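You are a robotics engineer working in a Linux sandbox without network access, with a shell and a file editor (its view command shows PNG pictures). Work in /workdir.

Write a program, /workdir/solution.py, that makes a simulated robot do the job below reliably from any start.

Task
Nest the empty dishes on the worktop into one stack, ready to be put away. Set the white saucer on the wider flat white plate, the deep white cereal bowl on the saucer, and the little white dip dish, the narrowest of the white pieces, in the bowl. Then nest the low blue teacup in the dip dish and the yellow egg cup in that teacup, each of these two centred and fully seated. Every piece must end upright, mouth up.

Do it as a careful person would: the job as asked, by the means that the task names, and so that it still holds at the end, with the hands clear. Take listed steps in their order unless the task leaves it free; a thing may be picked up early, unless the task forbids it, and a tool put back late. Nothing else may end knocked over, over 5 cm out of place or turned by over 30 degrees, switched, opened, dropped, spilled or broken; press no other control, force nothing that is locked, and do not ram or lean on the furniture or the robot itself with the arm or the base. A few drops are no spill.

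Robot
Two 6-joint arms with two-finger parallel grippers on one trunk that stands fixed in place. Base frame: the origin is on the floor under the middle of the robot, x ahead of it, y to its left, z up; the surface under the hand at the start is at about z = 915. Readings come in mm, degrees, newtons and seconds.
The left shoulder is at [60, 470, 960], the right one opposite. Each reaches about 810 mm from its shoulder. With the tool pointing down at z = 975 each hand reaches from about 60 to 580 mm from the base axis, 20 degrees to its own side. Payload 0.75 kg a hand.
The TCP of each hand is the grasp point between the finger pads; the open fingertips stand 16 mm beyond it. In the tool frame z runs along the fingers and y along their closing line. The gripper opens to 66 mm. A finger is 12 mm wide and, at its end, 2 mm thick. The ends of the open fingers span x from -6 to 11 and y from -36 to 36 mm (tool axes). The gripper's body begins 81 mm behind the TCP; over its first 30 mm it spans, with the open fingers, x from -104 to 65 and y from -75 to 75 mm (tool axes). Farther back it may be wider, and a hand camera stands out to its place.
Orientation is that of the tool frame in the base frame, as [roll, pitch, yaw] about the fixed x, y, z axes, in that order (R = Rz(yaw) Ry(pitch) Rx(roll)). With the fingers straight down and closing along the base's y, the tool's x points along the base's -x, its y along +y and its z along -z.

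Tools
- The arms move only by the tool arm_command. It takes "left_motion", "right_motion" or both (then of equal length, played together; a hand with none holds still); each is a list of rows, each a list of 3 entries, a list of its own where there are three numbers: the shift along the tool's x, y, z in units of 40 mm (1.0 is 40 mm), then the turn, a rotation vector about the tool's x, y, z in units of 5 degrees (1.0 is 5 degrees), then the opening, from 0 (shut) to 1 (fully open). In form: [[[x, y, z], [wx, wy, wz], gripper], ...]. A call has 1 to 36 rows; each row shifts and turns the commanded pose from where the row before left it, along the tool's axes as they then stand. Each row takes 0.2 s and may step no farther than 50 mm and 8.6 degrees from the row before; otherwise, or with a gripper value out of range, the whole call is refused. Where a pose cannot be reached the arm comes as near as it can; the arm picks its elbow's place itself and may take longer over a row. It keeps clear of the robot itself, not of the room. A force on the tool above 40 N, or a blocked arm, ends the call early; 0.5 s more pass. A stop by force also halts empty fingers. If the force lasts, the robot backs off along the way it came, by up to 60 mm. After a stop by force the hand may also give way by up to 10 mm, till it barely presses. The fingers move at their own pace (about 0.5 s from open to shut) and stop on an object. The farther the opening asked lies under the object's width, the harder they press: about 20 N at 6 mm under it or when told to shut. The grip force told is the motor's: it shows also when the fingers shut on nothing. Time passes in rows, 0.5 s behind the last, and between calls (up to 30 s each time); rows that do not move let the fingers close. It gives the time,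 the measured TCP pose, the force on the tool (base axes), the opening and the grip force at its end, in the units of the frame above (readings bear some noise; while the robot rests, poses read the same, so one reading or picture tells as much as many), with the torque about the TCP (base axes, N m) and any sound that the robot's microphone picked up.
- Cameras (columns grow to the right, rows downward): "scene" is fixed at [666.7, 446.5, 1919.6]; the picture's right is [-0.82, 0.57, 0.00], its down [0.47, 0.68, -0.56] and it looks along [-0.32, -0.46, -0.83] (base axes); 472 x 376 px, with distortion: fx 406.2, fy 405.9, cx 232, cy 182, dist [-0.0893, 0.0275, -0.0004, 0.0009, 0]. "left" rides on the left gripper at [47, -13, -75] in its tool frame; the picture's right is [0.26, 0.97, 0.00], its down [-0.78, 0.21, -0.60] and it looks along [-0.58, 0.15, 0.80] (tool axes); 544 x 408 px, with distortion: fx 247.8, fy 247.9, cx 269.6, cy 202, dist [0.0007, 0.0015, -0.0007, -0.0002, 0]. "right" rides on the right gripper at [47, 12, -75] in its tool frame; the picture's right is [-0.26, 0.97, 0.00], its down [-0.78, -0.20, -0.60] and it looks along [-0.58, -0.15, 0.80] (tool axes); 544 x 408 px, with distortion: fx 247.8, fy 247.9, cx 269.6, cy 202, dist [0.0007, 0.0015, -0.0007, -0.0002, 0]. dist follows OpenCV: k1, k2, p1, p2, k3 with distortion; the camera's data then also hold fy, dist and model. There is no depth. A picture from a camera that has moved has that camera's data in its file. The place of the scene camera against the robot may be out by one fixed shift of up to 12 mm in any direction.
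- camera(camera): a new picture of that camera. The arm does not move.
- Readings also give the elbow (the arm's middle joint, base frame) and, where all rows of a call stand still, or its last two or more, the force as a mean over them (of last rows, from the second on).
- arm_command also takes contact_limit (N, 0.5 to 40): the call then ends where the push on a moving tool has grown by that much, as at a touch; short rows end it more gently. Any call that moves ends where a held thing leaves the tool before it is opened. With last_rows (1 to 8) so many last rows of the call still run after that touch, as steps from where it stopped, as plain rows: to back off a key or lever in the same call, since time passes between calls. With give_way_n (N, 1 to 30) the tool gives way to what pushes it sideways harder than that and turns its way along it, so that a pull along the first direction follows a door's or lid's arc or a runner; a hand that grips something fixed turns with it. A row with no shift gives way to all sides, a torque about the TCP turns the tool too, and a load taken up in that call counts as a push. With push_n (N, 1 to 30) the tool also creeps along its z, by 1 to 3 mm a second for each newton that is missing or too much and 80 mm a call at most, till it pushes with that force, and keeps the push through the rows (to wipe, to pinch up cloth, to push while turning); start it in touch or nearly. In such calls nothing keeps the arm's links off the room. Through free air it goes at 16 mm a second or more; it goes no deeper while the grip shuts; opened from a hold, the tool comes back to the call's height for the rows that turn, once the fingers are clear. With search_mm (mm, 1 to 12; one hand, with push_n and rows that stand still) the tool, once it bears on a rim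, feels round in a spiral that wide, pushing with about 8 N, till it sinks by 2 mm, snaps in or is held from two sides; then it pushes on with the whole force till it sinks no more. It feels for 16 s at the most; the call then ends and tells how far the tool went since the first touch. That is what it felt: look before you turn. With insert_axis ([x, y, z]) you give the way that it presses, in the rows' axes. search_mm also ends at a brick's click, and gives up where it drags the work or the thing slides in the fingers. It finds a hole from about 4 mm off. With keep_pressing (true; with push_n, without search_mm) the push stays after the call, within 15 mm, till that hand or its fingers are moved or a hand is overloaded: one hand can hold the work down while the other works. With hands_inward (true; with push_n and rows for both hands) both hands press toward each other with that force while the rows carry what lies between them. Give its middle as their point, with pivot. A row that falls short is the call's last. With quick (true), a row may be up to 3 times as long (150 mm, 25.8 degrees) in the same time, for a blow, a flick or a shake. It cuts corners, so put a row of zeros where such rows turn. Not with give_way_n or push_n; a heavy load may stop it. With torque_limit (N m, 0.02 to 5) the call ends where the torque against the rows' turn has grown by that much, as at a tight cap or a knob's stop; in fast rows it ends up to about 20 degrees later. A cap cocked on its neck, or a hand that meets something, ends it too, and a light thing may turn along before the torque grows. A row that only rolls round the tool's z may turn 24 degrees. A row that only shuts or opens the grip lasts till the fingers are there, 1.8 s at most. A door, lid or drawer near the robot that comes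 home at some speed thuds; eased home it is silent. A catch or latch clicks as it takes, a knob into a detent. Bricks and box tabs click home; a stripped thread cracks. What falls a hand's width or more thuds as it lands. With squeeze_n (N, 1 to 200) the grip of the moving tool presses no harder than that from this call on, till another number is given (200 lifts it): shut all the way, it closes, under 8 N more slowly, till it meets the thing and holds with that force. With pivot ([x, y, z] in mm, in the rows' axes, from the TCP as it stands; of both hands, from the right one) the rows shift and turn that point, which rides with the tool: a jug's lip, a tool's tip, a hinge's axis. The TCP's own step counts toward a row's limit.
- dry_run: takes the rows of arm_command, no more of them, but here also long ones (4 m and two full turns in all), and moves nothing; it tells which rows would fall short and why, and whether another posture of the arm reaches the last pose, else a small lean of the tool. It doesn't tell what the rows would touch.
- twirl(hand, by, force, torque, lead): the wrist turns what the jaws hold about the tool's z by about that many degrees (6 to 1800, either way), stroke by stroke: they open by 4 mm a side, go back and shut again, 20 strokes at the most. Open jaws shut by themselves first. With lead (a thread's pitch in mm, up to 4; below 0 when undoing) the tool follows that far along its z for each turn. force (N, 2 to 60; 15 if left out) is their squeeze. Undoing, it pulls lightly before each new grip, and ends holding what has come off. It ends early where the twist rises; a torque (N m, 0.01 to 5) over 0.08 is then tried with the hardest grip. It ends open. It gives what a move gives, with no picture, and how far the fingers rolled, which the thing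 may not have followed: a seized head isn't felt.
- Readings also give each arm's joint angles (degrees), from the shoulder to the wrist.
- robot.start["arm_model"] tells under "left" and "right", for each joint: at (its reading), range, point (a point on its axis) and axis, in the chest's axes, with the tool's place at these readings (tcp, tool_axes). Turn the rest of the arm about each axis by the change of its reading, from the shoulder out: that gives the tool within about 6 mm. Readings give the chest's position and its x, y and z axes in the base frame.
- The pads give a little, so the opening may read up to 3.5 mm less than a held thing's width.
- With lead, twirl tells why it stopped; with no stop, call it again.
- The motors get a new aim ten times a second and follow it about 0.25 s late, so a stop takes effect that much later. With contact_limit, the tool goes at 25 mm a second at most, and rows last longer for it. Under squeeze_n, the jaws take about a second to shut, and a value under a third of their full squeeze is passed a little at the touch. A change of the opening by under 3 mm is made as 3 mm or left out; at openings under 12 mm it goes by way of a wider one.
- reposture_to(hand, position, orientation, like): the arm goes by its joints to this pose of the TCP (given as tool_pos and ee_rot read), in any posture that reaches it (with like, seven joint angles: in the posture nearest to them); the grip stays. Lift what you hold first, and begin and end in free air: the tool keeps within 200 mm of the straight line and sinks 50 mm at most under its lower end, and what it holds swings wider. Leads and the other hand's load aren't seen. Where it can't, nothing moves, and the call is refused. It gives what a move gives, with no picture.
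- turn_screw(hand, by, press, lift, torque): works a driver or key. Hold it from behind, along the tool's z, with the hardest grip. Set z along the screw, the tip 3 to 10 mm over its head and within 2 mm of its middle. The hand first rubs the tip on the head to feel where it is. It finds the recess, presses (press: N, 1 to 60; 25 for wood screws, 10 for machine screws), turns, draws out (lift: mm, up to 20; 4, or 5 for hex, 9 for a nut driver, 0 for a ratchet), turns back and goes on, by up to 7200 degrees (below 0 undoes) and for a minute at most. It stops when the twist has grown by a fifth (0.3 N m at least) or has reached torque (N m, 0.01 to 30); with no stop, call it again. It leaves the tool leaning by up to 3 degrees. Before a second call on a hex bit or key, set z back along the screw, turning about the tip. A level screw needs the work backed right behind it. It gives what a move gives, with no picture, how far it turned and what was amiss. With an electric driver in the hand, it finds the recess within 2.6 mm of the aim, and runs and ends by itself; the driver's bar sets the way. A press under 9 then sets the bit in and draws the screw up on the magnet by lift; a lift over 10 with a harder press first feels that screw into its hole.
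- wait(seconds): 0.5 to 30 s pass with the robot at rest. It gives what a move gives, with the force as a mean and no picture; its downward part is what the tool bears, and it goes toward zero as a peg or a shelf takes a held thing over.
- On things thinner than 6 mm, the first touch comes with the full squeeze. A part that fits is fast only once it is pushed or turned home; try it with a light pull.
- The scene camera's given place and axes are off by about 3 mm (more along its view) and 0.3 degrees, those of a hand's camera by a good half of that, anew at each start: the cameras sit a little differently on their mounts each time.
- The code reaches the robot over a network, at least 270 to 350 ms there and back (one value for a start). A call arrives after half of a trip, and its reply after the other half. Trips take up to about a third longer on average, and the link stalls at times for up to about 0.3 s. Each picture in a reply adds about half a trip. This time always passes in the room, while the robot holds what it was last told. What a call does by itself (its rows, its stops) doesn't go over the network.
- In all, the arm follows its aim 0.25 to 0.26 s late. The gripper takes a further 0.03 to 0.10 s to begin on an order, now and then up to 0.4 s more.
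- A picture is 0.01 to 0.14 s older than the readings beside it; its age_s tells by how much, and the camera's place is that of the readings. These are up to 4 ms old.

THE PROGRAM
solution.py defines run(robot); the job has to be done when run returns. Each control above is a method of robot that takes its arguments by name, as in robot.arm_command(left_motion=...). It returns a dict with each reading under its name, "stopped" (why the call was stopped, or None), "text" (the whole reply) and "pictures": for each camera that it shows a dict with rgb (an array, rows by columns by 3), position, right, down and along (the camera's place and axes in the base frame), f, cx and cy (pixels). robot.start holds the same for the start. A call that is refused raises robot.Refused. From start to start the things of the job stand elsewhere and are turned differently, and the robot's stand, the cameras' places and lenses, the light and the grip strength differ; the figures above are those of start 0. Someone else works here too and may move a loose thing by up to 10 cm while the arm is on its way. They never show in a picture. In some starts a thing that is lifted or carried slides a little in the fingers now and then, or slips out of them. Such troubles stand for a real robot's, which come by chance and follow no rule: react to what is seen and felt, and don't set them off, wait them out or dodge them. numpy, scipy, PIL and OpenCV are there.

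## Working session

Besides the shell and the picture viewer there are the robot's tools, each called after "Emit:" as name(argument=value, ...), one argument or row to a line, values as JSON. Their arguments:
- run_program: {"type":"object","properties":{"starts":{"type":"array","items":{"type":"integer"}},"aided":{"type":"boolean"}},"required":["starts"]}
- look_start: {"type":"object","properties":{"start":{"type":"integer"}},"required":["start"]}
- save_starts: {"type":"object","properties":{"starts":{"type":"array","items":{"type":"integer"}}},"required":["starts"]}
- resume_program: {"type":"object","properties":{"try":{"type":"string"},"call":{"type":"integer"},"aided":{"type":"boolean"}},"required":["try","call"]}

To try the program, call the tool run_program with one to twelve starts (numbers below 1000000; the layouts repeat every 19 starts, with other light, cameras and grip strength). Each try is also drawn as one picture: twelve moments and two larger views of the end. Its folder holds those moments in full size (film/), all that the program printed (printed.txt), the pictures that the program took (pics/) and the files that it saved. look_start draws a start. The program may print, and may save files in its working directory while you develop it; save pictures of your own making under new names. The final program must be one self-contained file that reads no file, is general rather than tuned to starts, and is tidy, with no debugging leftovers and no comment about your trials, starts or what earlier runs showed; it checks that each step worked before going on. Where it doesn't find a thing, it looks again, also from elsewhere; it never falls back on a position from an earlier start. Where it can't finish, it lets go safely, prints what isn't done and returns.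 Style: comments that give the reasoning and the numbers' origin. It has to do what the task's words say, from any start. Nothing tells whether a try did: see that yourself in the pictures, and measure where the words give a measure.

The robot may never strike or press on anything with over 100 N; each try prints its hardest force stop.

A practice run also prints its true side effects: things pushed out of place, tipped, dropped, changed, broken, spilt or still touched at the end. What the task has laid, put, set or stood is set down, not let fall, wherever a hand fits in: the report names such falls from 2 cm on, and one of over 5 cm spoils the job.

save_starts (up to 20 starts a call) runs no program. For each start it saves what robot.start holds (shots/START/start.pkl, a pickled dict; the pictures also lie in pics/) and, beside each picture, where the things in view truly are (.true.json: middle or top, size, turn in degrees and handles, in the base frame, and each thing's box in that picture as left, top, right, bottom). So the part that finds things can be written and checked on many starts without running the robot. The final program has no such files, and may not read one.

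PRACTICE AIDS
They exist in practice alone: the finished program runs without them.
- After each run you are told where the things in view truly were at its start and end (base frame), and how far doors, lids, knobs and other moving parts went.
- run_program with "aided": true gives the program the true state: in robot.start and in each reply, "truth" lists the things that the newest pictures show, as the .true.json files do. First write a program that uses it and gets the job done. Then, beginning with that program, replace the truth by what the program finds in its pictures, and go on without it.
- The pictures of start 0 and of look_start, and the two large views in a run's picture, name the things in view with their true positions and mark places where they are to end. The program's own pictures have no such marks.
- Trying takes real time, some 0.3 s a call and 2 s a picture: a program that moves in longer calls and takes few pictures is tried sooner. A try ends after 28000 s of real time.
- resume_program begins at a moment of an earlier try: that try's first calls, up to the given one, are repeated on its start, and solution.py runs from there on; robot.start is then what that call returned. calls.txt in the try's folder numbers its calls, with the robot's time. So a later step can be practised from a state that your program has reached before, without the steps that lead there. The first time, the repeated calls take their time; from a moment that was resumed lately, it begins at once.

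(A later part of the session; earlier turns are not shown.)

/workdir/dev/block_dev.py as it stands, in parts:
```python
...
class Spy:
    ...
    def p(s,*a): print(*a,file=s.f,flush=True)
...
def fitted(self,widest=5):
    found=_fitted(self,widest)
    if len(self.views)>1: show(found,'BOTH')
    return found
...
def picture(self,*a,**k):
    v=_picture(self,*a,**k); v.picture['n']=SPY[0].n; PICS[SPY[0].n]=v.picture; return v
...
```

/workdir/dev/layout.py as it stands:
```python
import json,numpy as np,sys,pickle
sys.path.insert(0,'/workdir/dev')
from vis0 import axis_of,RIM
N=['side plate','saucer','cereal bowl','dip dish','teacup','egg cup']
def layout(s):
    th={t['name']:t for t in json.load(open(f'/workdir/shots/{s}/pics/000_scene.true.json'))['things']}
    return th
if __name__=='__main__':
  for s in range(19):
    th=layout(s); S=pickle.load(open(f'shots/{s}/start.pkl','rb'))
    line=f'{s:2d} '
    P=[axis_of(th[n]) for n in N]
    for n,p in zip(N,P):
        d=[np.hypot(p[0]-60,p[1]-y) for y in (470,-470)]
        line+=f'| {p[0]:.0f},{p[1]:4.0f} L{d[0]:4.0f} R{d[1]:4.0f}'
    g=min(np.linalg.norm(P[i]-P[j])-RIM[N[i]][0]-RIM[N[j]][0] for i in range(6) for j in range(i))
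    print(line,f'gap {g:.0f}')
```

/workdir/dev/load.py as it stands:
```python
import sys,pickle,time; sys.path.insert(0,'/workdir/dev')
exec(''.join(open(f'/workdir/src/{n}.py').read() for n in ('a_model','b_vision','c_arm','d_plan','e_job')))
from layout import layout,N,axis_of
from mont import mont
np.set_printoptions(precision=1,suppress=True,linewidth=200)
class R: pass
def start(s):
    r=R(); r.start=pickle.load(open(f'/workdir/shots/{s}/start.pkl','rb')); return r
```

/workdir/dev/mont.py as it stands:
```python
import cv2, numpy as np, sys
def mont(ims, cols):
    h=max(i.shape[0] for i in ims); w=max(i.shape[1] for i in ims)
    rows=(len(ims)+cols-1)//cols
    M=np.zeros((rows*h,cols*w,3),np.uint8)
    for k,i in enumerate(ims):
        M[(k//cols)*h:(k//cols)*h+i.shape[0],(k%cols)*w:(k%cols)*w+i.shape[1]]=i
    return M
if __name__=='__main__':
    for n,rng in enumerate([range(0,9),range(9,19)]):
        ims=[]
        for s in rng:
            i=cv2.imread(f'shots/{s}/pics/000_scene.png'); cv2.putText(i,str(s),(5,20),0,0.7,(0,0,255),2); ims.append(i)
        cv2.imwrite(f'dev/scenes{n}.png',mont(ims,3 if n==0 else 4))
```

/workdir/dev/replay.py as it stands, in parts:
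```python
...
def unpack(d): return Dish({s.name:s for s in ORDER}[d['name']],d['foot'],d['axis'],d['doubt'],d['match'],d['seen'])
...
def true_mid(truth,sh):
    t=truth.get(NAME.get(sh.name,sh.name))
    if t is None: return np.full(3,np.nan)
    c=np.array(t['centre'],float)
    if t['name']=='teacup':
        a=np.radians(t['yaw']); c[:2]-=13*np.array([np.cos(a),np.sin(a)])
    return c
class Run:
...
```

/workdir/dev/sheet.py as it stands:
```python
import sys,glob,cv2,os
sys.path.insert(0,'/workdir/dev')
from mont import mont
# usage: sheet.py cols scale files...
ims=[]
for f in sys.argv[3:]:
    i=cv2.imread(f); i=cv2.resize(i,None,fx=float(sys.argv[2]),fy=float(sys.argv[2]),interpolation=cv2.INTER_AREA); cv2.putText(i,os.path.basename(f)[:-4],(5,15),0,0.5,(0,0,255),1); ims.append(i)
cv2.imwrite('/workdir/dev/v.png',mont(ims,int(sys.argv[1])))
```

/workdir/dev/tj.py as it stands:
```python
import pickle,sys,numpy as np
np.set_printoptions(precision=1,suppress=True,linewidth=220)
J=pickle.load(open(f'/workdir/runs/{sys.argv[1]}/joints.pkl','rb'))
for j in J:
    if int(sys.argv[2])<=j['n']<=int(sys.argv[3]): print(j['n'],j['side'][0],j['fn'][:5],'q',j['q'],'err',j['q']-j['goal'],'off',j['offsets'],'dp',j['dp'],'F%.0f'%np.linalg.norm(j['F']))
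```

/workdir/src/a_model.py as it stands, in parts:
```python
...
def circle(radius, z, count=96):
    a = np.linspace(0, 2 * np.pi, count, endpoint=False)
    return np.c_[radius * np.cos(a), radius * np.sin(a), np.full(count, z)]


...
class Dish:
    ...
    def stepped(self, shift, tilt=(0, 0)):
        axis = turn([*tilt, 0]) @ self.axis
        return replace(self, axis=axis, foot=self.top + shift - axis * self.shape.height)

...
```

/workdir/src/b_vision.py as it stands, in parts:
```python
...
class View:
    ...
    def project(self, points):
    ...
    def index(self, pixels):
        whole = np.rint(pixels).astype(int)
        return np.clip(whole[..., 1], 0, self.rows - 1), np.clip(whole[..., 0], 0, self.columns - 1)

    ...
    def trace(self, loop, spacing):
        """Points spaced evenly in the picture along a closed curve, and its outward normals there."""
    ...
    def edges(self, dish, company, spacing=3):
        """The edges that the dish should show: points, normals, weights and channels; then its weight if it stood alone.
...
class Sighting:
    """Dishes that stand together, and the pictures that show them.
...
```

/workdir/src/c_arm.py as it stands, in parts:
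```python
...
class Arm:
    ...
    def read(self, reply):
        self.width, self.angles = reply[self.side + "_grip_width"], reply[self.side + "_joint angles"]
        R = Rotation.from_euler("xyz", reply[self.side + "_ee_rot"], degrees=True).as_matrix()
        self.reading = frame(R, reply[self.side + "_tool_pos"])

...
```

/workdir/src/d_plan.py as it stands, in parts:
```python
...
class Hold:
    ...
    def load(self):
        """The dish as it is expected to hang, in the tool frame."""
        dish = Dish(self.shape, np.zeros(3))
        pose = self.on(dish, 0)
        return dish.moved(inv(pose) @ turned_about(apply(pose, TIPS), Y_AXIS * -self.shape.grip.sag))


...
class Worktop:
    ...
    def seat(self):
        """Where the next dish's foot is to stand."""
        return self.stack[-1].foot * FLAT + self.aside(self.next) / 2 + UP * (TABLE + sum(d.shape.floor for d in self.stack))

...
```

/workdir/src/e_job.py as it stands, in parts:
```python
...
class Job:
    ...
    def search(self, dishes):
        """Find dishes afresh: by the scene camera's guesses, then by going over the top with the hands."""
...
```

```bash
cd /workdir; cat > dev/tpush.py <<'E'
import pickle,numpy as np,glob,sys,re
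np.set_printoptions(precision=1,suppress=True)
N=['side plate','saucer','cereal bowl','dip dish','teacup','egg cup']
for r in sorted(glob.glob('/workdir/runs/%s*'%sys.argv[1])):
    try: log,P=pickle.load(open(r+'/log.pkl','rb'))
    except Exception as e: continue
    plans=[(int(m[1]),m[2],m[3]) for m in re.finditer(r'PLAN (\d+) (.*?) ((?:left|right).*?) cost',open(r+'/trace.txt').read())]
    print(r[-7:]); prev=None
    for e in log:
        t=e['truth']
        if prev and e['n']!=prev['n']:
            cur=[p for p in plans if p[0]<=e['n']]
            if cur:
                k=[n.split()[-1] for n in N].index(cur[-1][1].split()[-1])
                mv=[(n.split()[-1],np.array(t[n]['centre'][:2])-prev['truth'][n]['centre'][:2]) for n in N[:k] if n in t and n in prev['truth']]
                mv=[(n,v) for n,v in mv if np.linalg.norm(v)>3.5]
                if mv: print('   ',prev['n'],prev['tag'],'->',e['n'],e['tag'],cur[-1][1:],' '.join(f'{n}{v}' for n,v in mv))
        prev=e
E
python3 dev/tpush.py 017
```

```text
start60
    252 watch -> 259 exam ('egg cup', 'right pitch -36 side -1 bearings 320 320') dish[-4.  0.] teacup[-4. -1.]
start62
    227 watch -> 230 watch ('teacup', 'left pitch -12 side -1 bearings 200 200') bowl[ 5. -1.] dish[ 4. -1.]
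    287 watch -> 294 exam ('egg cup', 'left pitch -36 side -1 bearings 230 220') teacup[-3. -2.]
start63
start64
start65
    51 watch -> 65 exam ('saucer', 'left pitch 0 side 1 bearings 130 120') plate[-9. 19.]
    184 watch -> 191 exam ('teacup', 'left pitch -36 side 1 bearings 100 70') dish[ 0. -6.]
start66
    50 watch -> 60 exam ('saucer', 'right pitch 0 side 1 bearings 220 190') plate[-7. -2.]
start68
    69 watch -> 77 exam ('saucer', 'right pitch 0 side -1 bearings 270 260') plate[ 2. -3.]
    220 watch -> 224 watch ('teacup', 'left pitch -36 side -1 bearings 250 190') bowl[-2.  3.] dish[-3.  4.]
    264 watch -> 267 watch ('egg cup', 'right pitch -36 side -1 bearings 290 310') dish[ 4. -9.] teacup[ 4. -8.]
start69
    126 watch -> 133 exam ('dip dish', 'right pitch -24 side -1 bearings 240 270') bowl[-3. -4.]
    184 watch -> 191 exam ('teacup', 'right pitch -36 side -1 bearings 300 300') dish[-1. -5.]
start72
    295 watch -> 299 watch ('egg cup', 'right pitch -36 side -1 bearings 330 330') dish[-4.  2.] teacup[-3.  2.]
start73
    166 watch -> 170 watch ('teacup', 'left pitch -24 side -1 bearings 200 200') bowl[-1.  4.] dish[-1.  5.]
    170 watch -> 174 watch ('teacup', 'left pitch -24 side -1 bearings 200 200') bowl[-1.  5.] dish[-1.  4.]
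    174 watch -> 178 watch ('teacup', 'left pitch -24 side -1 bearings 200 200') dish[0. 4.]
start74
start75
    161 watch -> 164 watch ('dip dish', 'left pitch -24 side -1 bearings 200 230') saucer[0. 5.] bowl[-1.  5.]
    170 watch -> 174 watch ('dip dish', 'left pitch -24 side -1 bearings 200 230') saucer[1. 4.] bowl[2. 9.]
    174 watch -> 182 exam ('dip dish', 'left pitch -24 side -1 bearings 200 230') bowl[ 0. -6.]
```

```bash
cd /workdir; sed -n '/^PLAN 236/,/^PLAN 278/p' runs/017_start68/trace.txt | cut -c1-170; python3 dev/tj.py 017_start68 256 271 | cut -c1-170; sed -n '/^PLAN.*dip/,/^PLAN.*teacup/p' runs/017_start75/trace.txt | cut -c1-170 | tail -24;  python3 dev/sheet.py 3 0.8 runs/017_start68/fit{264,267,276}_egg.jpg runs/017_start75/fit{161,164,174}_dip.jpg
```

```text
PLAN 236 egg cup right pitch -36 side -1 bearings 290 310 cost 2.1 None handle 125
  238 pick egg 1.03/1.0 t0.0 est[ 618.4 -165.6] true[ 614. -157.  946.]t0
  240 pick egg 1.11/1.0 t0.0 est[ 619.6 -168.3] true[ 614. -157.  946.]t0
   249 shut w 45.6 [ 614. -157.  946.]t0
   250 lifted w 45.6 [ 615. -157.  975.]t0
  254 exam egg 0.84/0.5 0.99/0.3 1.20/0.6 0.74/0.1 0.39/0.5 0.89/0.5 t0.8 rel[-15.5  -0.9  88.6] err[ 4.6 -3.1  2.6] T1
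  256 exam egg 1.00/0.6 1.09/0.5 1.18/0.7 0.44/0.1 0.31/0.6 0.91/0.4 t3.1 rel[-14.6  -0.4  86.9] err[ 5.6 -1.6  0.9] T1
  256 BOTH egg 0.92/0.6 1.06/0.4 1.19/0.7 0.64/0.1 0.33/0.5 0.91/0.4 t2.5 rel[-15.4  -0.4  87.8] err[ 4.8 -1.6  1.8] T1
  260 watch egg 0.96/0.6 1.10/0.5 1.17/0.7 0.52/0.1 0.26/0.5 1.01/0.3 t0.8 rel[-3.9 -1.1 68.9] err[ 3.3 -1.3  0.9] T2
  262 watch egg 0.97/0.6 1.06/0.5 1.21/0.7 0.38/0.1 0.19/0.4 0.64/0.2 t0.2 rel[-15.2  10.5  34.9] err[-8.  10.3  0.9] T3
  264 watch egg 0.96/0.6 1.10/0.5 1.19/0.7 0.50/0.1 0.25/0.4 0.45/0.3 t0.1 rel[-15.8   3.2  34.2] err[-19.6  15.1   0.2] T3
  267 watch egg 0.95/0.6 1.10/0.5 1.17/0.6 0.24/0.1 0.06/0.2 0.31/0.1 t0.3 rel[-3.5  9.3 14.1] err[-3.3 12.1  1.1] T3
   268 seat w 45.6 dip[434. -67. 950.]t0 tea[437.4 -73.  977. ]t5 egg[436. -73. 986.]t3
   270 open w 54.1 dip[434. -67. 951.]t2 tea[436.4 -72.  977. ]t4 egg[437. -71. 984.]t4
   271 out dip[434. -67. 950.]t0 tea[437.2 -73.2 977. ]t5 egg[438. -71. 983.]t5
  274 exam egg 0.95/0.5 1.13/0.2 1.26/0.7 0.45/0.1 0.73/0.5 0.88/0.5 t9.2 rel[-2.2 -3.3  5.6] err[-3.  -5.5 -0.4] T5
  276 exam egg 0.81/0.3 1.02/0.1 1.20/0.6 0.00/0.0 0.70/0.5 0.95/0.5 t8.6 rel[-2.  -2.4  6.2] err[-2.8 -4.6  0.2] T5
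  276 BOTH egg 0.90/0.4 1.09/0.2 1.22/0.7 0.31/0.1 0.64/0.5 0.89/0.5 t10.5 rel[-3.2 -3.4  7.6] err[-4.  -5.6  1.6] T5
## 276 The egg cup does not sit well.
STACK 0.43 0.33 0.57 1.13 | [422. -61. 925.]t0 [428. -62. 931.]t0 [432. -63. 961.]t0 [434. -67. 950.]t0 [437.2 -73.2 977. ]t5
PLAN 278 egg cup right pitch -36 side 1 bearings 140 140 cost 1.5 None handle 125
257 r reach q [49.8 14.2 75.1 -4.8 55.2 11.9] err [ 0.2  0.  -0.2 -0.3  0.1  0.5] off [ 0.6  0.3 -0.3 -5.   0.4  1. ] dp [ 0.  -0.7 -1.4] F4
258 r reach q [49.7 14.4 75.4 -4.6 54.9 11.3] err [ 0.1  0.2  0.1 -0.  -0.2 -0.1] off [ 0.6  0.3 -0.3 -5.   0.4  1. ] dp [ 0.1 -1.1  2. ] F7
259 r reach q [49.4 14.4 74.9 -4.  55.8 10.9] err [-0.2  0.2 -0.4  0.5  0.6 -0.5] off [ 0.6  0.3 -0.3 -5.   0.4  1. ] dp [-0.3  0.9  0.8] F11
261 r reach q [49.8 14.4 81.6 -6.  48.6 13.1] err [ 0.  -0.   0.1 -0.  -0.3  0. ] off [ 0.6  0.3 -0.3 -5.   0.4  1. ] dp [-0.3 -0.6 -0.4] F14
263 r reach q [47.6 14.2 81.9 -4.3 48.5 10.2] err [-0.  -0.   0.   0.2  0.  -0.1] off [ 0.6  0.3 -0.3 -5.   0.4  1. ] dp [0.1 0.2 0.2] F20
265 r reach q [47.8 14.4 85.  -5.1 44.7 11.5] err [ 0.1 -0.4 -0.2 -0.   0.1  0.2] off [ 0.6  0.3 -0.3 -5.   0.4  1. ] dp [ 0.8 -0.9 -4.7] F8
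266 r reach q [47.8 14.7 85.2 -5.2 44.5 11.4] err [ 0.1 -0.   0.  -0.1 -0.1  0.1] off [ 0.6  0.3 -0.3 -5.   0.4  1. ] dp [ 0.4 -0.8 -0.5] F6
268 r reach q [47.8 14.8 86.  -5.3 43.4 11.8] err [ 0.1 -0.2 -0.1  0.  -0.1  0.2] off [ 0.6  0.3 -0.3 -5.   0.4  1. ] dp [ 0.5 -1.1 -2.4] F8
271 r reach q [47.5 14.1 78.7 -4.6 52.  10.1] err [-0.2  0.3 -0.4 -0.3  1.1  0.2] off [ 0.6  0.3 -0.3 -5.   0.4  1. ] dp [-1.1  2.7  1.9] F8
PLAN 138 dip dish left pitch -24 side -1 bearings 200 230 cost 1.5 None handle 40
  140 pick dip 1.07/1.0 t0.0 est[535.   84.7] true[531.  85. 930.]t0
  142 pick dip 0.98/0.8 t0.0 est[533.5  85. ] true[531.  85. 930.]t0
   146 shut w 10.0 [529.  86. 930.]t0
   147 lifted w 2.5 [529.  87. 948.]t11
  153 exam dip 1.02/0.4 1.17/0.1 1.10/0.7 0.77/0.6 t9.5 rel[ -7.2 -20.6  87.5] err[ -6.2 -15.6  15.5] T14
  156 exam dip 0.86/0.4 0.90/0.1 0.99/0.7 0.85/0.8 t11.8 rel[ -1.7 -24.1  83. ] err[  0.3 -20.1  11. ] T14
  156 BOTH dip 0.94/0.4 1.04/0.1 1.05/0.7 0.57/0.7 t12.6 rel[ -1.2 -21.1  82.1] err[  0.8 -17.1  10.1] T14
  158 watch dip 0.86/0.4 0.92/0.2 1.04/0.6 0.88/0.8 t11.5 rel[ 6.  -3.9 64. ] err[  3.  -22.9  11. ] T14
  161 watch dip 0.78/0.4 0.87/0.2 1.03/0.7 0.90/0.8 t11.9 rel[ 2.6  2.5 61.3] err[  3.6 -21.5  10.3] T14
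  164 watch dip 0.57/0.4 0.81/0.2 0.85/0.5 0.93/0.5 t13.4 rel[ 0.3  1.3 20.8] err[  1.3 -18.7   9.8] T12
  168 watch dip 0.45/0.5 0.71/0.2 0.90/0.5 0.92/0.5 t14.1 rel[ 1.1  1.4 19.9] err[  2.1 -17.6   8.9] T13
  170 watch dip 0.43/0.5 0.69/0.2 0.85/0.5 0.86/0.4 t15.0 rel[ 0.7  2.  21.8] err[  0.7 -19.    7.8] T14
  174 watch dip 0.45/0.5 0.18/0.2 0.34/0.6 0.40/0.6 t14.9 rel[12.7 14.8  0.8] err[13.7 -0.2  7.8] T8
   175 seat w 2.2 sau[376. 374. 937.]t11 bow[380. 386. 965.]t11 dip[381. 400. 955.]t5
   177 open w 15.5 sau[376. 373. 931.]t0 bow[380. 379. 961.]t0 dip[380. 383. 950.]t0
   178 out sau[376. 373. 931.]t0 bow[380. 379. 961.]t0 dip[380. 383. 950.]t0
  182 exam dip 0.28/0.6 1.09/0.4 1.28/0.8 1.11/0.7 t0.5 rel[  2.4   3.1 -13.8] err[ 2.4 -0.9 -2.8] T0
  184 exam dip 0.21/0.6 1.16/0.4 1.12/0.7 1.13/0.7 t0.6 rel[  1.2   5.1 -13.2] err[ 1.2  1.1 -2.2] T0
  184 BOTH dip 0.24/0.6 1.13/0.4 1.19/0.8 1.11/0.7 t1.3 rel[  0.6   3.9 -11.6] err[ 0.6 -0.1 -0.6] T0
STACK 0.09 0.68 0.36 | [373. 362. 925.]t0 [376. 373. 931.]t0 [380. 379. 961.]t0 [380. 383. 950.]t0
  186 glance30 tea 0.25 0.25/0.6 est[529.5 641.8] true[510.5 640.4 946. ]t0
  186 glance140 tea 0.32 0.32/0.6 est[638.8 638.7] true[510.5 640.4 946. ]t0
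PLAN 186 teacup left pitch -24 side 1 bearings 130 100 cost 0.9 None handle 40
```

View /workdir/dev/v.png

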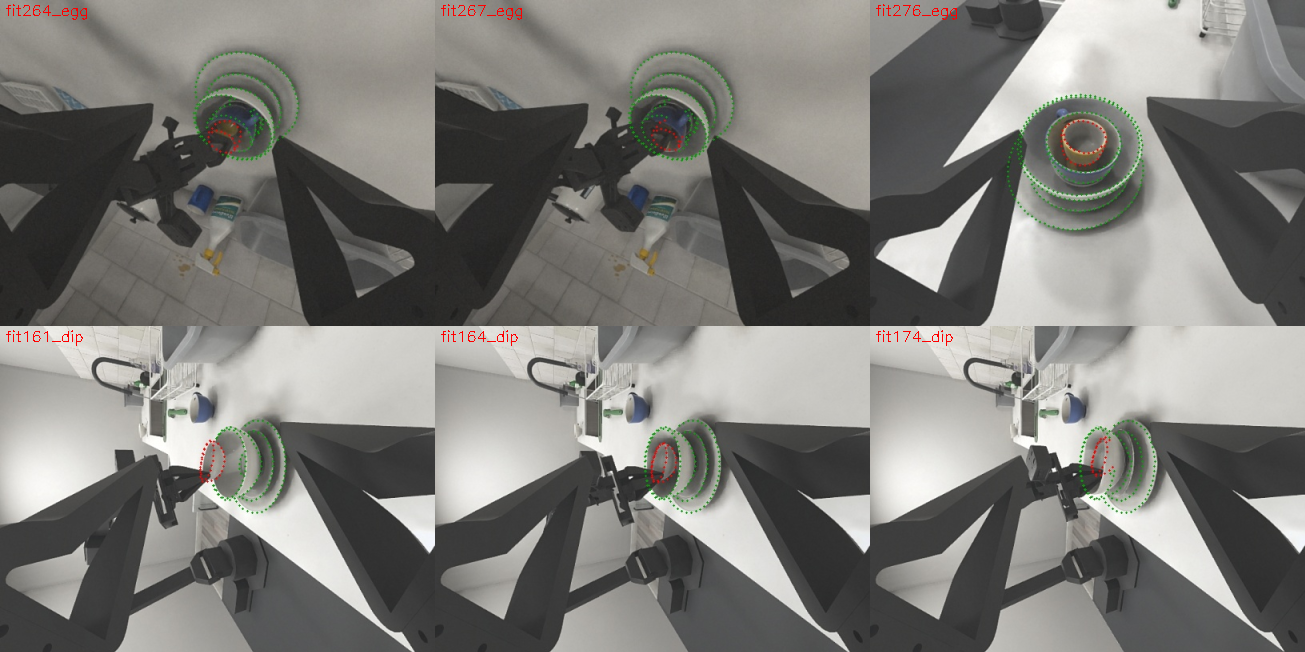

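```bash
cd /workdir; ls runs/017_start75/pics | head -12; ls runs/017_start75/pics | wc -l; cat dev/replay.py; cat > dev/twatch.py <<'E'
import pickle,numpy as np,glob,sys,re
np.set_printoptions(precision=0,suppress=True)
exec(open('/workdir/dev/load.py').read()) if 0 else None
for r in sorted(glob.glob('/workdir/runs/%s*'%sys.argv[1])):
    try: log,P=pickle.load(open(r+'/log.pkl','rb'))
    except Exception as e: continue
    L=open(r+'/trace.txt').read().split('\n'); out=[]
    ang={}
    for e in log:
        if e['tag']=='BOTH':
            c=e['found'][-1]['foot']; a,b=[v['pose'][:3,3]-c for v in e['views'][-2:]]
            ang[e['n']]=(np.degrees(np.arccos(a@b/np.linalg.norm(a)/np.linalg.norm(b))),np.linalg.norm(b))
    held=False
    for l in L:
        if 'lifted' in l: held=True
        if ' out ' in l: held=False
        m=re.match(r'\s*(\d+) BOTH (\w+) .* err\[(.*?)\]',l)
        if m and held:
            v=np.array(m[3].split(),float); out.append(f"{m[2]} {np.hypot(*v[:2]):.0f}/{v[2]:.0f} a{ang[int(m[1])][0]:.0f} d{ang[int(m[1])][1]:.0f}")
    print(r[-7:],' | '.join(out))
E
python3 dev/twatch.py 017
```

```text
000_left.json
000_left.png
000_right.json
000_right.png
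000_scene.json
000_scene.png
005_scene.json
005_scene.png
007_left.json
007_left.png
010_left.json
010_left.png
164
from load import *
def unpack(d): return Dish({s.name:s for s in ORDER}[d['name']],d['foot'],d['axis'],d['doubt'],d['match'],d['seen'])
NAME={'plate':'side plate','bowl':'cereal bowl'}
def true_mid(truth,sh):
    t=truth.get(NAME.get(sh.name,sh.name))
    if t is None: return np.full(3,np.nan)
    c=np.array(t['centre'],float)
    if t['name']=='teacup':
        a=np.radians(t['yaw']); c[:2]-=13*np.array([np.cos(a),np.sin(a)])
    return c
class Run:
    def __init__(s,name):
        s.name=name; s.no=int(name.split('start')[1]); s.log,s.P=pickle.load(open(f'/workdir/runs/{name}/log.pkl','rb'))
    def pic(s,n):
        p=dict(s.P[n]); p['rgb']=cv2.imdecode(p['rgb'],1); return p
    def view(s,v):
        w=View(s.pic(v['n']),v['scale']); w.pose,w.pivot,w.doubt=v['pose'],v['pivot'],v['doubt']; return w
def draw(found,name):
    view=found.views[-1]; D=found.dishes; im=view.picture['rgb'][:,:,::-1].copy()
    for x in D:
        for u in (view.project(view.edges(x,D,6*view.scale)[0])+.5)/view.scale-.5: cv2.circle(im,tuple(np.rint(u).astype(int).tolist()),1,(0,0,255) if x is D[-1] else (0,160,0),-1)
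    cv2.imwrite(name,im)
start60 sau 1/1 a44 d315 | bow 1/0 a31 d333 | dip 2/2 a32 d319 | tea 2/-1 a31 d313 | egg 2/-2 a31 d330
start62 sau 2/-3 a42 d306 | bow 0/-0 a36 d330 | dip 3/1 a35 d313 | tea 2/2 a32 d395 | egg 4/2 a29 d329
start63 sau 1/-2 a33 d314 | bow 1/3 a31 d339 | dip 2/2 a31 d320 | tea 2/2 a31 d314
start64 sau 2/-4 a37 d306 | bow 2/0 a31 d336 | dip 2/0 a35 d302 | tea 0/-0 a36 d323 | egg 2/2 a35 d332
start65 sau 3/4 a46 d314 | bow 1/1 a34 d340 | dip 2/2 a30 d317 | tea 2/0 a35 d307 | egg 1/1 a28 d322
start66 sau 2/4 a22 d303 | bow 1/0 a20 d332 | dip 11/3 a30 d295
start68 sau 0/1 a34 d399 | bow 8/13 a36 d345 | dip 1/-0 a32 d321 | tea 1/-0 a34 d326 | egg 5/2 a26 d324 | egg 1/-1 a40 d321
start69 sau 4/-3 a43 d307 | bow 1/0 a34 d320 | dip 0/1 a34 d319 | tea 2/2 a32 d316 | egg 3/1 a26 d326
start72 sau 1/2 a42 d315 | bow 1/-1 a36 d334 | dip 1/-1 a39 d312 | tea 2/0 a25 d319 | egg 4/-1 a30 d337
start73 sau 1/-2 a41 d309 | bow 2/1 a30 d329 | dip 1/2 a36 d313 | tea 1/0 a28 d310
start74 sau 4/-0 a22 d308 | bow 1/0 a31 d324 | dip 1/1 a42 d320 | tea 2/1 a26 d314 | egg 4/1 a30 d326
start75 sau 1/2 a26 d388 | bow 3/3 a22 d326 | dip 17/10 a28 d384 | tea 2/-1 a27 d315 | egg 6/5 a24 d398
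```

```bash
cd /workdir/dev; cat load.py; cat > tout.py <<'E'
from replay import *
import sys
np.set_printoptions(precision=1,suppress=True)
ims=[]
for name,ns in (('017_start75',(153,156)),('017_start66',None),('017_start68',None)):
    R=Run(name)
    sh={'017_start75':'dip dish','017_start66':'dip dish','017_start68':'bowl'}[name]
    B=[e for e in R.log if e['tag']=='BOTH' and e['found'][-1]['name']==sh][0]
    for v in B['views']:
        e=[e for e in R.log if e['n']==v['n'] and e['tag']=='exam'][-1]
        view=R.view(e['views'][-1]); D=[unpack(d) for d in e['found']]
        G=[unpack(d) for d in e['given'][1]]
        err=lambda D:D[-1].middle-D[-2].middle-true_mid(e['truth'],D[-1].shape)+true_mid(e['truth'],D[-2].shape)
        good=Sighting([view],[*D[:-1],D[-1].stepped(-err(D))]).fitted(3)
        print(name,v['n'],'given',err(G),'found',err(D),'%.2f'%D[-1].match,'from truth',err(good.dishes),'%.2f'%good.dishes[-1].match)
        for S in (Sighting([view],D),good):
            c=view.project(S.dishes[-1].middle).astype(int); k=4
            im=cv2.resize(cv2.getRectSubPix(view.picture['rgb'][:,:,::-1].copy(),(100,100),tuple(map(float,c))),None,fx=k,fy=k,interpolation=cv2.INTER_CUBIC)
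            for u in view.project(view.edges(S.dishes[-1],S.dishes,5)[0]): cv2.circle(im,tuple(np.rint((u-c+50)*k-.5).astype(int).tolist()),1,(0,0,255),-1)
            ims.append(im)
from mont import mont
cv2.imwrite('v.png',mont(ims,4))
E
python3 tout.py
```

```text
import sys,pickle,time; sys.path.insert(0,'/workdir/dev')
exec(''.join(open(f'/workdir/src/{n}.py').read() for n in ('a_model','b_vision','c_arm','d_plan','e_job')))
from layout import layout,N,axis_of
from mont import mont
np.set_printoptions(precision=1,suppress=True,linewidth=200)
class R: pass
def start(s):
    r=R(); r.start=pickle.load(open(f'/workdir/shots/{s}/start.pkl','rb')); return r
017_start75 153 given [-0.3  3.8 18.8] found [ -6.2 -15.6  15.5] 0.77 from truth [-1.2 -2.1  3. ] 0.79
017_start75 156 given [ -5.2 -16.6  15.5] found [  0.3 -20.1  11. ] 0.85 from truth [-0.1 -0.2  1. ] 0.80
017_start66 108 given [ 0.8 -1.3 -0.1] found [2.1 3.1 2.3] 0.98 from truth [2.1 3.2 2.1] 0.97
017_start66 111 given [2.1 2.1 2.2] found [-2.9 13.5  4.7] 0.87 from truth [-0.1  1.2 -1.3] 0.81
017_start68 121 given [12.1 -0.2 30.7] found [ 2.1 10.9 23.9] 1.09 from truth [3.  4.1 2.8] 0.80
017_start68 123 given [ 2.1 10.9 23.9] found [-7.5  9.5 20.5] 1.24 from truth [-3.2  3.2  1.7] 0.56
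```

View /workdir/dev/v.png

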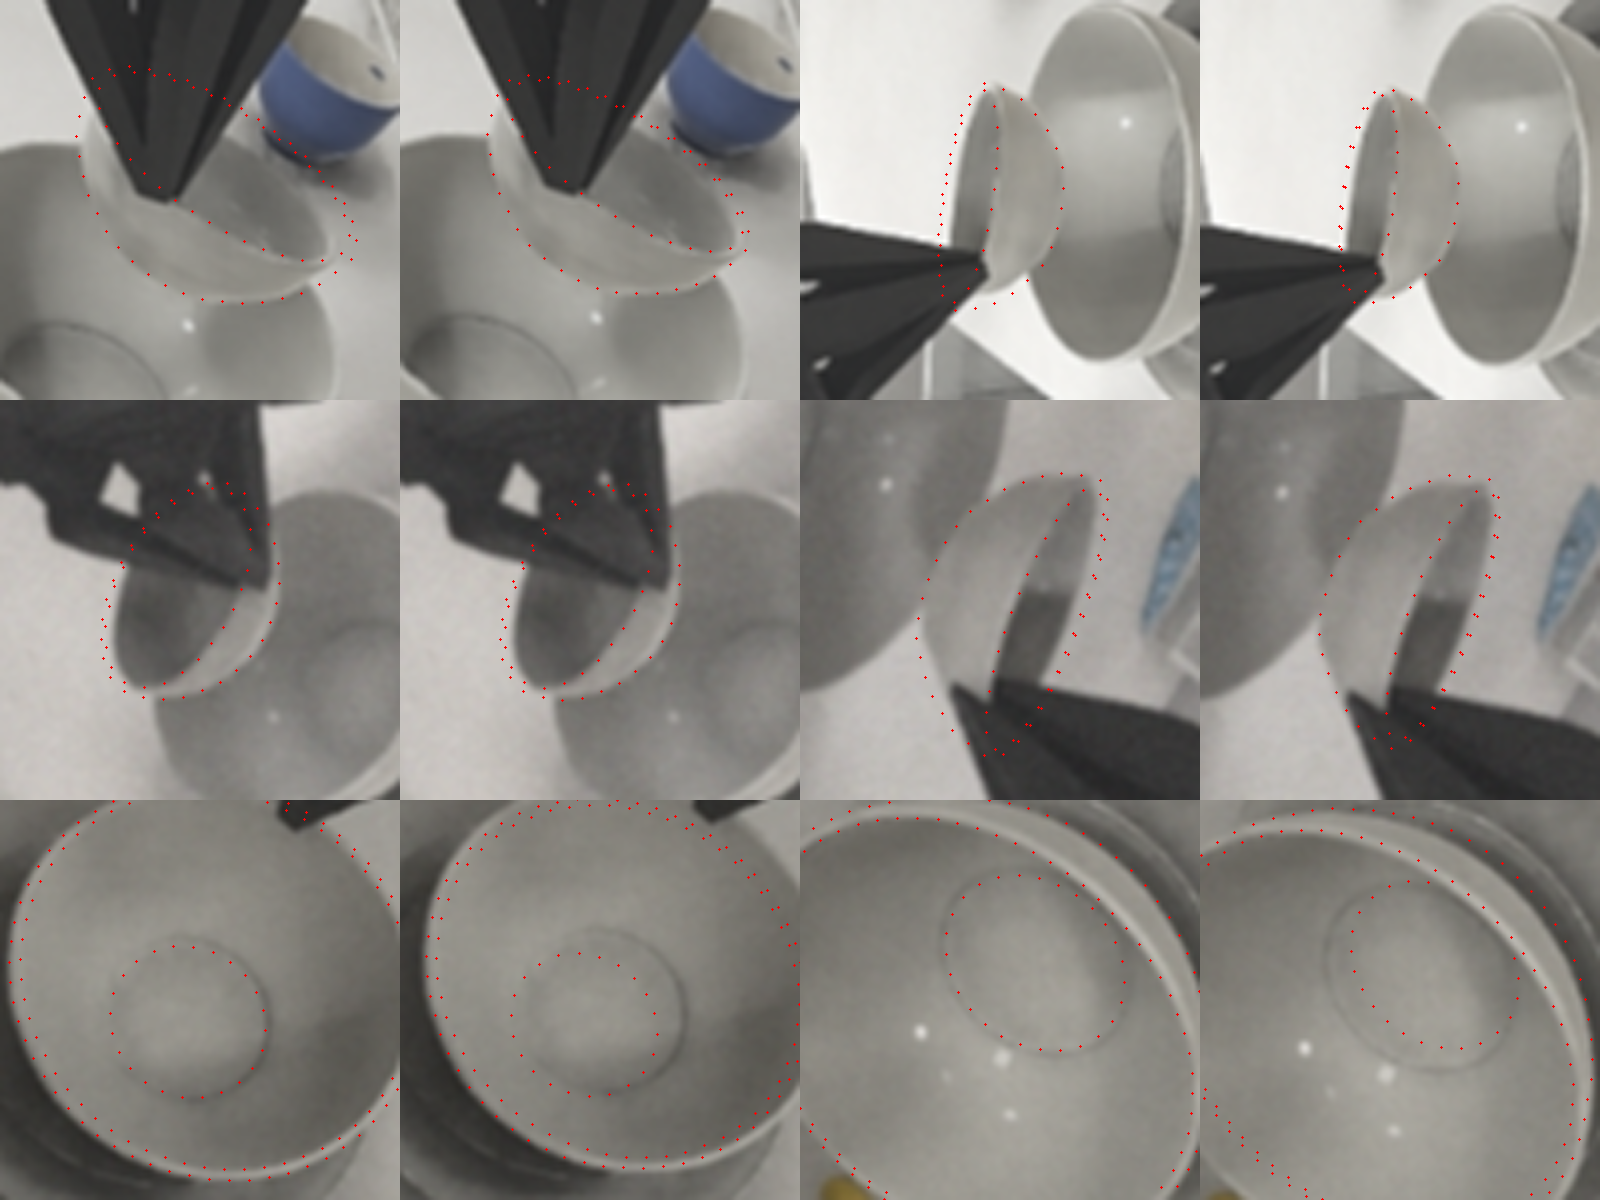

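```bash
cd /workdir; python3 - <<'E'
import glob,re
for sh in ('bowl','teacup'):
  for r in sorted(glob.glob('runs/01[67]*')):
    T=open(r+'/trace.txt').read()
    for blk in T.split('PLAN ')[1:]:
        h=blk.split('\n')[0]
        if f' {sh} ' not in h: continue
        shut=re.search(r'shut w (\S+) (.*)',blk); lif=re.search(r'lifted w (\S+) (.*)',blk); seat=re.search(r'seat w (\S+)',blk); T1=re.search(r'BOTH.* T(\d+)',blk)
        if not shut: continue
        z=lif and re.search(r'(\d+\.?\d*)\s*\]t(\d+)',lif[2])
        print(r[5:],' '.join(h.split()[1:7]),'| shut',shut[1],'lifted',lif and (lif[1],z[1],z[2]),'over',T1 and T1[1],'seat',seat and seat[1],'SLIP' if 'left the tool' in blk else '')
E
grep -i "grip_force\|grip force" runs/017_start68/*.txt | head -3
```

```text
016_start38 bowl right pitch 0 side -1 | shut 9.4 lifted ('9.4', '976.', '0') over 0 seat 9.4 
016_start39 bowl right pitch 0 side -1 | shut 9.9 lifted ('9.9', '981.', '3') over 2 seat 3.0 
016_start40 bowl right pitch 0 side -1 | shut 9.8 lifted ('9.8', '973.', '2') over 1 seat 9.8 
016_start41 bowl right pitch -12 side -1 | shut 10.1 lifted ('3.8', '972.', '3') over 3 seat 3.8 
016_start42 bowl right pitch -24 side -1 | shut 10.9 lifted ('10.9', '974.', '1') over 1 seat 10.9 
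016_start43 bowl right pitch -12 side -1 | shut 9.8 lifted ('9.8', '979.', '1') over 1 seat 9.8 
016_start44 bowl right pitch 0 side -1 | shut 10.2 lifted ('10.2', '987.', '1') over 1 seat 10.2 
016_start45 bowl right pitch 0 side -1 | shut 9.4 lifted ('9.4', '980.', '2') over 2 seat 3.1 
016_start46 bowl right pitch 0 side -1 | shut 9.4 lifted ('9.4', '977.', '0') over 0 seat 9.4 
016_start46 bowl right pitch 0 side -1 | shut 9.7 lifted ('9.7', '1006.', '0') over 1 seat 9.7 
016_start47 bowl right pitch 0 side -1 | shut 3.1 lifted ('3.1', '978.', '2') over 2 seat 3.1 
016_start48 bowl right pitch 0 side -1 | shut 10.6 lifted ('10.6', '971.', '4') over 3 seat 10.6 
017_start60 bowl right pitch -24 side -1 | shut 9.8 lifted ('9.8', '972.', '1') over 1 seat 9.8 
017_start62 bowl right pitch -24 side -1 | shut 9.1 lifted ('9.1', '979.', '0') over None seat 0.0 SLIP
017_start62 bowl right pitch -12 side -1 | shut 9.4 lifted ('9.4', '985.', '1') over 1 seat 9.4 
017_start63 bowl right pitch 0 side -1 | shut 10.8 lifted ('10.9', '987.', '2') over 2 seat 10.9 
017_start64 bowl right pitch 0 side -1 | shut 4.3 lifted ('4.3', '982.', '2') over 2 seat 4.3 
017_start65 bowl right pitch 0 side -1 | shut 9.9 lifted ('3.9', '962.', '1') over 2 seat 3.9 
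017_start66 bowl right pitch 0 side -1 | shut 9.2 lifted ('9.5', '979.', '2') over 1 seat 9.5 
017_start68 bowl right pitch 0 side -1 | shut 8.8 lifted None over None seat 0.0 SLIP
017_start68 bowl right pitch -12 side -1 | shut 10.2 lifted ('3.7', '958.', '7') over 12 seat 3.4 
017_start69 bowl right pitch 0 side -1 | shut 9.1 lifted ('9.1', '975.', '0') over 1 seat 9.1 
017_start72 bowl right pitch -12 side -1 | shut 9.4 lifted ('9.4', '972.', '2') over 1 seat 9.7 
017_start73 bowl right pitch 0 side -1 | shut 3.0 lifted ('3.0', '970.', '2') over 2 seat 3.0 
017_start74 bowl right pitch -36 side -1 | shut 9.9 lifted ('9.9', '980.', '1') over 3 seat 9.9 
017_start75 bowl left pitch -12 side 1 | shut 10.2 lifted ('10.2', '985.', '4') over 5 seat 10.5 
016_start38 teacup left pitch -36 side 1 | shut 4.2 lifted ('4.2', '975.', '4') over 8 seat 4.1 
016_start38 teacup right pitch 0 side -1 | shut 2.3 lifted ('2.2', '1051.', '3') over None seat 2.3 
016_start39 teacup left pitch -24 side 1 | shut 3.7 lifted ('3.7', '973.', '2') over 4 seat 3.3 
016_start39 teacup left pitch -12 side 1 | shut 3.9 lifted ('3.6', '1056.', '5') over None seat 3.7 
016_start40 teacup left pitch -36 side 1 | shut 5.1 lifted ('4.7', '1018.', '2') over 3 seat 4.7 
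016_start40 teacup right pitch -24 side -1 | shut 3.1 lifted ('3.1', '1053.', '5') over None seat 3.1 
016_start42 teacup left pitch -36 side 1 | shut 5.0 lifted ('4.8', '976.', '1') over 2 seat 4.8 
016_start42 teacup left pitch -36 side 1 | shut 3.3 lifted ('3.3', '1055.', '6') over 5 seat 3.1 
016_start43 teacup left pitch -12 side -1 | shut 3.1 lifted ('3.1', '1004.', '1') over 2 seat 3.1 
016_start43 teacup left pitch 0 side 1 | shut 3.5 lifted ('3.5', '1058.', '4') over 3 seat 3.5 
016_start43 teacup left pitch 0 side 1 | shut 3.8 lifted ('3.8', '1055.', '5') over 4 seat 3.8 
016_start43 teacup left pitch 0 side 1 | shut 3.5 lifted ('3.5', '1054.', '5') over 5 seat 3.5 
016_start44 teacup left pitch -36 side 1 | shut 3.7 lifted ('3.7', '973.', '5') over 6 seat 3.7 
016_start44 teacup left pitch -36 side 1 | shut 3.7 lifted ('3.7', '1056.', '6') over 6 seat 3.4 
016_start45 teacup left pitch -36 side -1 | shut 4.1 lifted ('4.1', '977.', '2') over 11 seat 4.0 
016_start46 teacup left pitch -36 side -1 | shut 3.6 lifted ('3.6', '998.', '5') over None seat 3.6 
016_start46 teacup right pitch -36 side -1 | shut 4.0 lifted ('4.0', '1009.', '1') over 1 seat 4.0 
016_start46 teacup right pitch -36 side -1 | shut 3.8 lifted ('3.8', '1061.', '6') over None seat 3.8 
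016_start47 teacup right pitch -48 side -1 | shut 5.9 lifted ('5.9', '1011.', '5') over None seat 5.9 
016_start47 teacup right pitch -12 side -1 | shut 2.7 lifted ('2.7', '1026.', '0') over 0 seat 2.7 
016_start47 teacup right pitch -12 side -1 | shut 4.3 lifted ('3.9', '1052.', '4') over None seat 3.9 
016_start48 teacup left pitch -36 side 1 | shut 4.3 lifted ('4.3', '972.', '4') over 5 seat 4.3 
016_start48 teacup right pitch -12 side -1 | shut 3.6 lifted ('3.6', '1058.', '3') over 1 seat 3.6 
017_start60 teacup left pitch -36 side 1 | shut 3.4 lifted ('3.4', '974.', '4') over 5 seat 3.4 
017_start62 teacup left pitch -12 side -1 | shut 2.9 lifted ('2.9', '1002.', '2') over 3 seat 2.4 
017_start63 teacup left pitch -36 side 1 | shut 3.6 lifted ('3.5', '973.', '4') over 5 seat 3.5 
017_start64 teacup left pitch -12 side -1 | shut 2.7 lifted ('2.7', '972.', '1') over None seat 2.7 
017_start64 teacup right pitch -36 side 1 | shut 4.3 lifted ('3.9', '1004.', '3') over 4 seat 3.9 
017_start65 teacup left pitch -36 side 1 | shut 3.1 lifted ('3.1', '1014.', '5') over 14 seat 2.3 
017_start66 teacup left pitch -48 side -1 | shut 6.2 lifted ('6.2', '1019.', '5') over None seat 4.2 
017_start66 teacup right pitch -12 side -1 | shut 3.6 lifted None over 58 seat 0.0 SLIP
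017_start68 teacup left pitch -36 side -1 | shut 4.4 lifted ('4.4', '974.', '2') over 6 seat 4.1 
017_start69 teacup left pitch -48 side -1 | shut 5.3 lifted ('4.9', '1030.', '2') over None seat 4.9 
017_start69 teacup right pitch -36 side -1 | shut 4.2 lifted ('4.2', '1032.', '4') over 4 seat 4.2 
017_start72 teacup left pitch -12 side -1 | shut 3.4 lifted ('3.4', '978.', '1') over 0 seat 3.4 
017_start73 teacup left pitch -24 side -1 | shut 3.9 lifted ('3.3', '968.', '5') over 6 seat 3.3 
017_start74 teacup left pitch -24 side -1 | shut 3.1 lifted ('3.1', '1038.', '2') over 2 seat 3.1 
017_start75 teacup left pitch -24 side 1 | shut 3.5 lifted ('3.5', '974.', '4') over 5 seat 3.5 
```

```bash
cd /workdir/dev; cat > tgiven.py <<'E'
from replay import *
import glob,os
np.set_printoptions(precision=0,suppress=True)
for r in sorted(glob.glob('/workdir/runs/017*')):
    R=Run(os.path.basename(r)); out=[]; seen=set()
    for e in R.log:
        if e['tag']=='exam' and e['given'] and abs(e['given'][1][-1]['doubt'][0,0]-100)<1:
            G=[unpack(d) for d in e['given'][1]]; D=[unpack(d) for d in e['found']]
            err=lambda D:D[-1].middle-D[-2].middle-true_mid(e['truth'],D[-1].shape)+true_mid(e['truth'],D[-2].shape)
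            st=Sighting([],D[:-1]).rating
            out.append(f"{G[-1].shape.name[:3]}{err(G)}>{np.linalg.norm(err(D)):.0f} r{st:.1f}")
    print(R.no,' '.join(out))
E
python3 tgiven.py | tr -d '.' | sed 's/  */ /g'
```

```text
60 sau[ 1 5 -3]>4 r10 bow[ 1 -3 -3]>1 r10 dip[ 0 -4 3]>3 r10 tea[ 1 5 -4]>5 r11 egg[ 7 7 -0]>5 r08
62 sau[-7 7 -2]>5 r10 bow[-7 -2 -6]>1 r10 dip[-0 -1 4]>7 r10 tea[1 1 4]>6 r09 egg[ 4 -6 7]>5 r09
63 sau[ 2 -7 4]>4 r09 bow[ 0 -10 0]>3 r10 dip[-13 -11 4]>4 r11 tea[-3 -3 -4]>3 r11
64 sau[ 7 3 -8]>8 r10 bow[ 2 -3 1]>4 r10 dip[ 3 -4 1]>3 r10 tea[2 2 2]>1 r10 egg[1 5 0]>2 r08
65 sau[-4 3 1]>4 r10 bow[ 27 -16 17]>76 r05 bow[ 27 -16 17]>8 r10 dip[ 10 -12 1]>2 r11 tea[-10 4 1]>3 r11 egg[20 1 1]>4 r09
66 sau[-2 1 1]>2 r09 bow[ 4 -4 -1]>1 r10 dip[ 1 -1 -0]>4 r10
68 sau[ 0 -0 2]>1 r10 bow[13 -0 31]>36 r10 bow[12 -0 31]>26 r08 dip[ -0 -11 5]>3 r11 tea[-2 4 1]>2 r11 egg[15 -5 6]>6 r08 egg[-6 -7 -6]>22 r08 egg[-5 -7 -4]>8 r08 egg[-5 -7 -4]>8 r08
69 sau[ -9 8 -10]>11 r09 bow[ 5 -7 -1]>4 r10 dip[-0 -5 0]>2 r11 tea[ 1 4 -2]>5 r10 egg[2 2 3]>4 r10
72 sau[-0 2 1]>2 r10 bow[-1 -5 -1]>2 r09 dip[ 5 -3 -2]>3 r09 tea[1 5 2]>2 r09 egg[5 4 1]>2 r08
73 sau[ 3 5 -2]>4 r09 bow[-0 1 4]>5 r10 dip[-7 6 10]>2 r11 tea[8 9 3]>3 r10
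74 sau[-1 -1 -0]>3 r10 bow[-3 5 -3]>2 r11 dip[-4 1 -1]>1 r10 tea[-0 3 -1]>2 r09 egg[ 6 -1 1]>4 r08
75 sau[-6 9 4]>3 r10 bow[4 1 4]>6 r09 dip[-0 4 19]>23 r11 tea[-0 3 -4]>5 r08 egg[11 0 5]>12 r09
```

```bash
cd /workdir; sed -n '/^PLAN 103/,/^PLAN 151/p' runs/017_start68/trace.txt | cut -c1-170; python3 dev/sheet.py 3 0.9 $(ls runs/017_start68/fit1{1,2,3}*_bow.jpg | head -6)
```

```text
PLAN 103 bowl right pitch -12 side -1 bearings 250 260 cost 0.4 None handle 200
  105 pick bow 1.16/0.6 t0.0 est[ 309.2 -417.7] true[ 315. -407.  949.]t0
  107 pick bow 0.89/0.5 t0.0 est[ 307.4 -413.4] true[ 315. -407.  949.]t0
   111 shut w 10.2 [ 309. -404.  949.]t1
   112 lifted w 3.7 [ 302. -406.  958.]t7
  119 exam bow 0.97/0.5 1.16/0.3 0.51/0.9 t3.7 rel[-18.5  26.1  63.7] err[-4.5 23.1 26.7] T12
  121 exam bow 0.84/0.6 0.16/0.0 1.09/0.8 t12.8 rel[-10.9  13.9  60.9] err[ 2.1 10.9 23.9] T12
  123 exam bow 0.80/0.5 0.72/0.3 1.24/0.9 t11.4 rel[-20.5  12.5  57.5] err[-7.5  9.5 20.5] T12
  123 BOTH bow 0.79/0.5 0.92/0.2 1.17/0.9 t11.8 rel[-18.3   8.9  50.4] err[-5.3  5.9 13.4] T12
  127 watch bow 0.74/0.5 0.77/0.4 0.73/0.9 t3.2 rel[-5.2  8.  56.7] err[-10.2  15.   22.7] T7
  131 watch bow 0.71/0.6 0.69/0.5 0.79/0.9 t1.7 rel[-0.9 -0.9 55.7] err[-11.9  10.1  19.7] T2
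  135 watch bow 0.67/0.5 0.73/0.5 0.90/0.9 t0.5 rel[-1.8  0.  54.1] err[-10.8   9.   19.1] T2
  139 watch bow 0.66/0.6 0.76/0.5 0.47/0.9 t1.6 rel[ 5.1 -8.  38.4] err[-4.9 -4.   0.4] T15
   140 seat w 3.4 pla[422. -61. 925.]t0 sau[428. -62. 931.]t0 bow[438. -65. 971.]t21
   142 open w 32.6 pla[422. -61. 925.]t0 sau[428. -62. 931.]t0 bow[439. -59. 968.]t12
   143 out pla[422. -61. 925.]t0 sau[428. -62. 931.]t0 bow[434. -66. 961.]t0
  146 exam bow 0.87/0.5 1.06/0.3 1.15/1.0 t1.9 rel[ 5.7 -4.2 30.6] err[-0.3 -0.2  0.6] T0
  149 exam bow 0.94/0.5 1.07/0.3 1.04/0.9 t1.8 rel[ 4.6 -2.8 32.4] err[-1.4  1.2  2.4] T0
  149 BOTH bow 0.95/0.5 1.14/0.3 1.09/0.9 t1.0 rel[ 5.2 -3.6 30.2] err[-0.8  0.4  0.2] T0
STACK 0.59 0.44 | [422. -61. 925.]t0 [428. -62. 931.]t0 [434. -66. 961.]t0
PLAN 151 dip dish right pitch -24 side -1 bearings 240 290 cost 1.1 None handle 200
```

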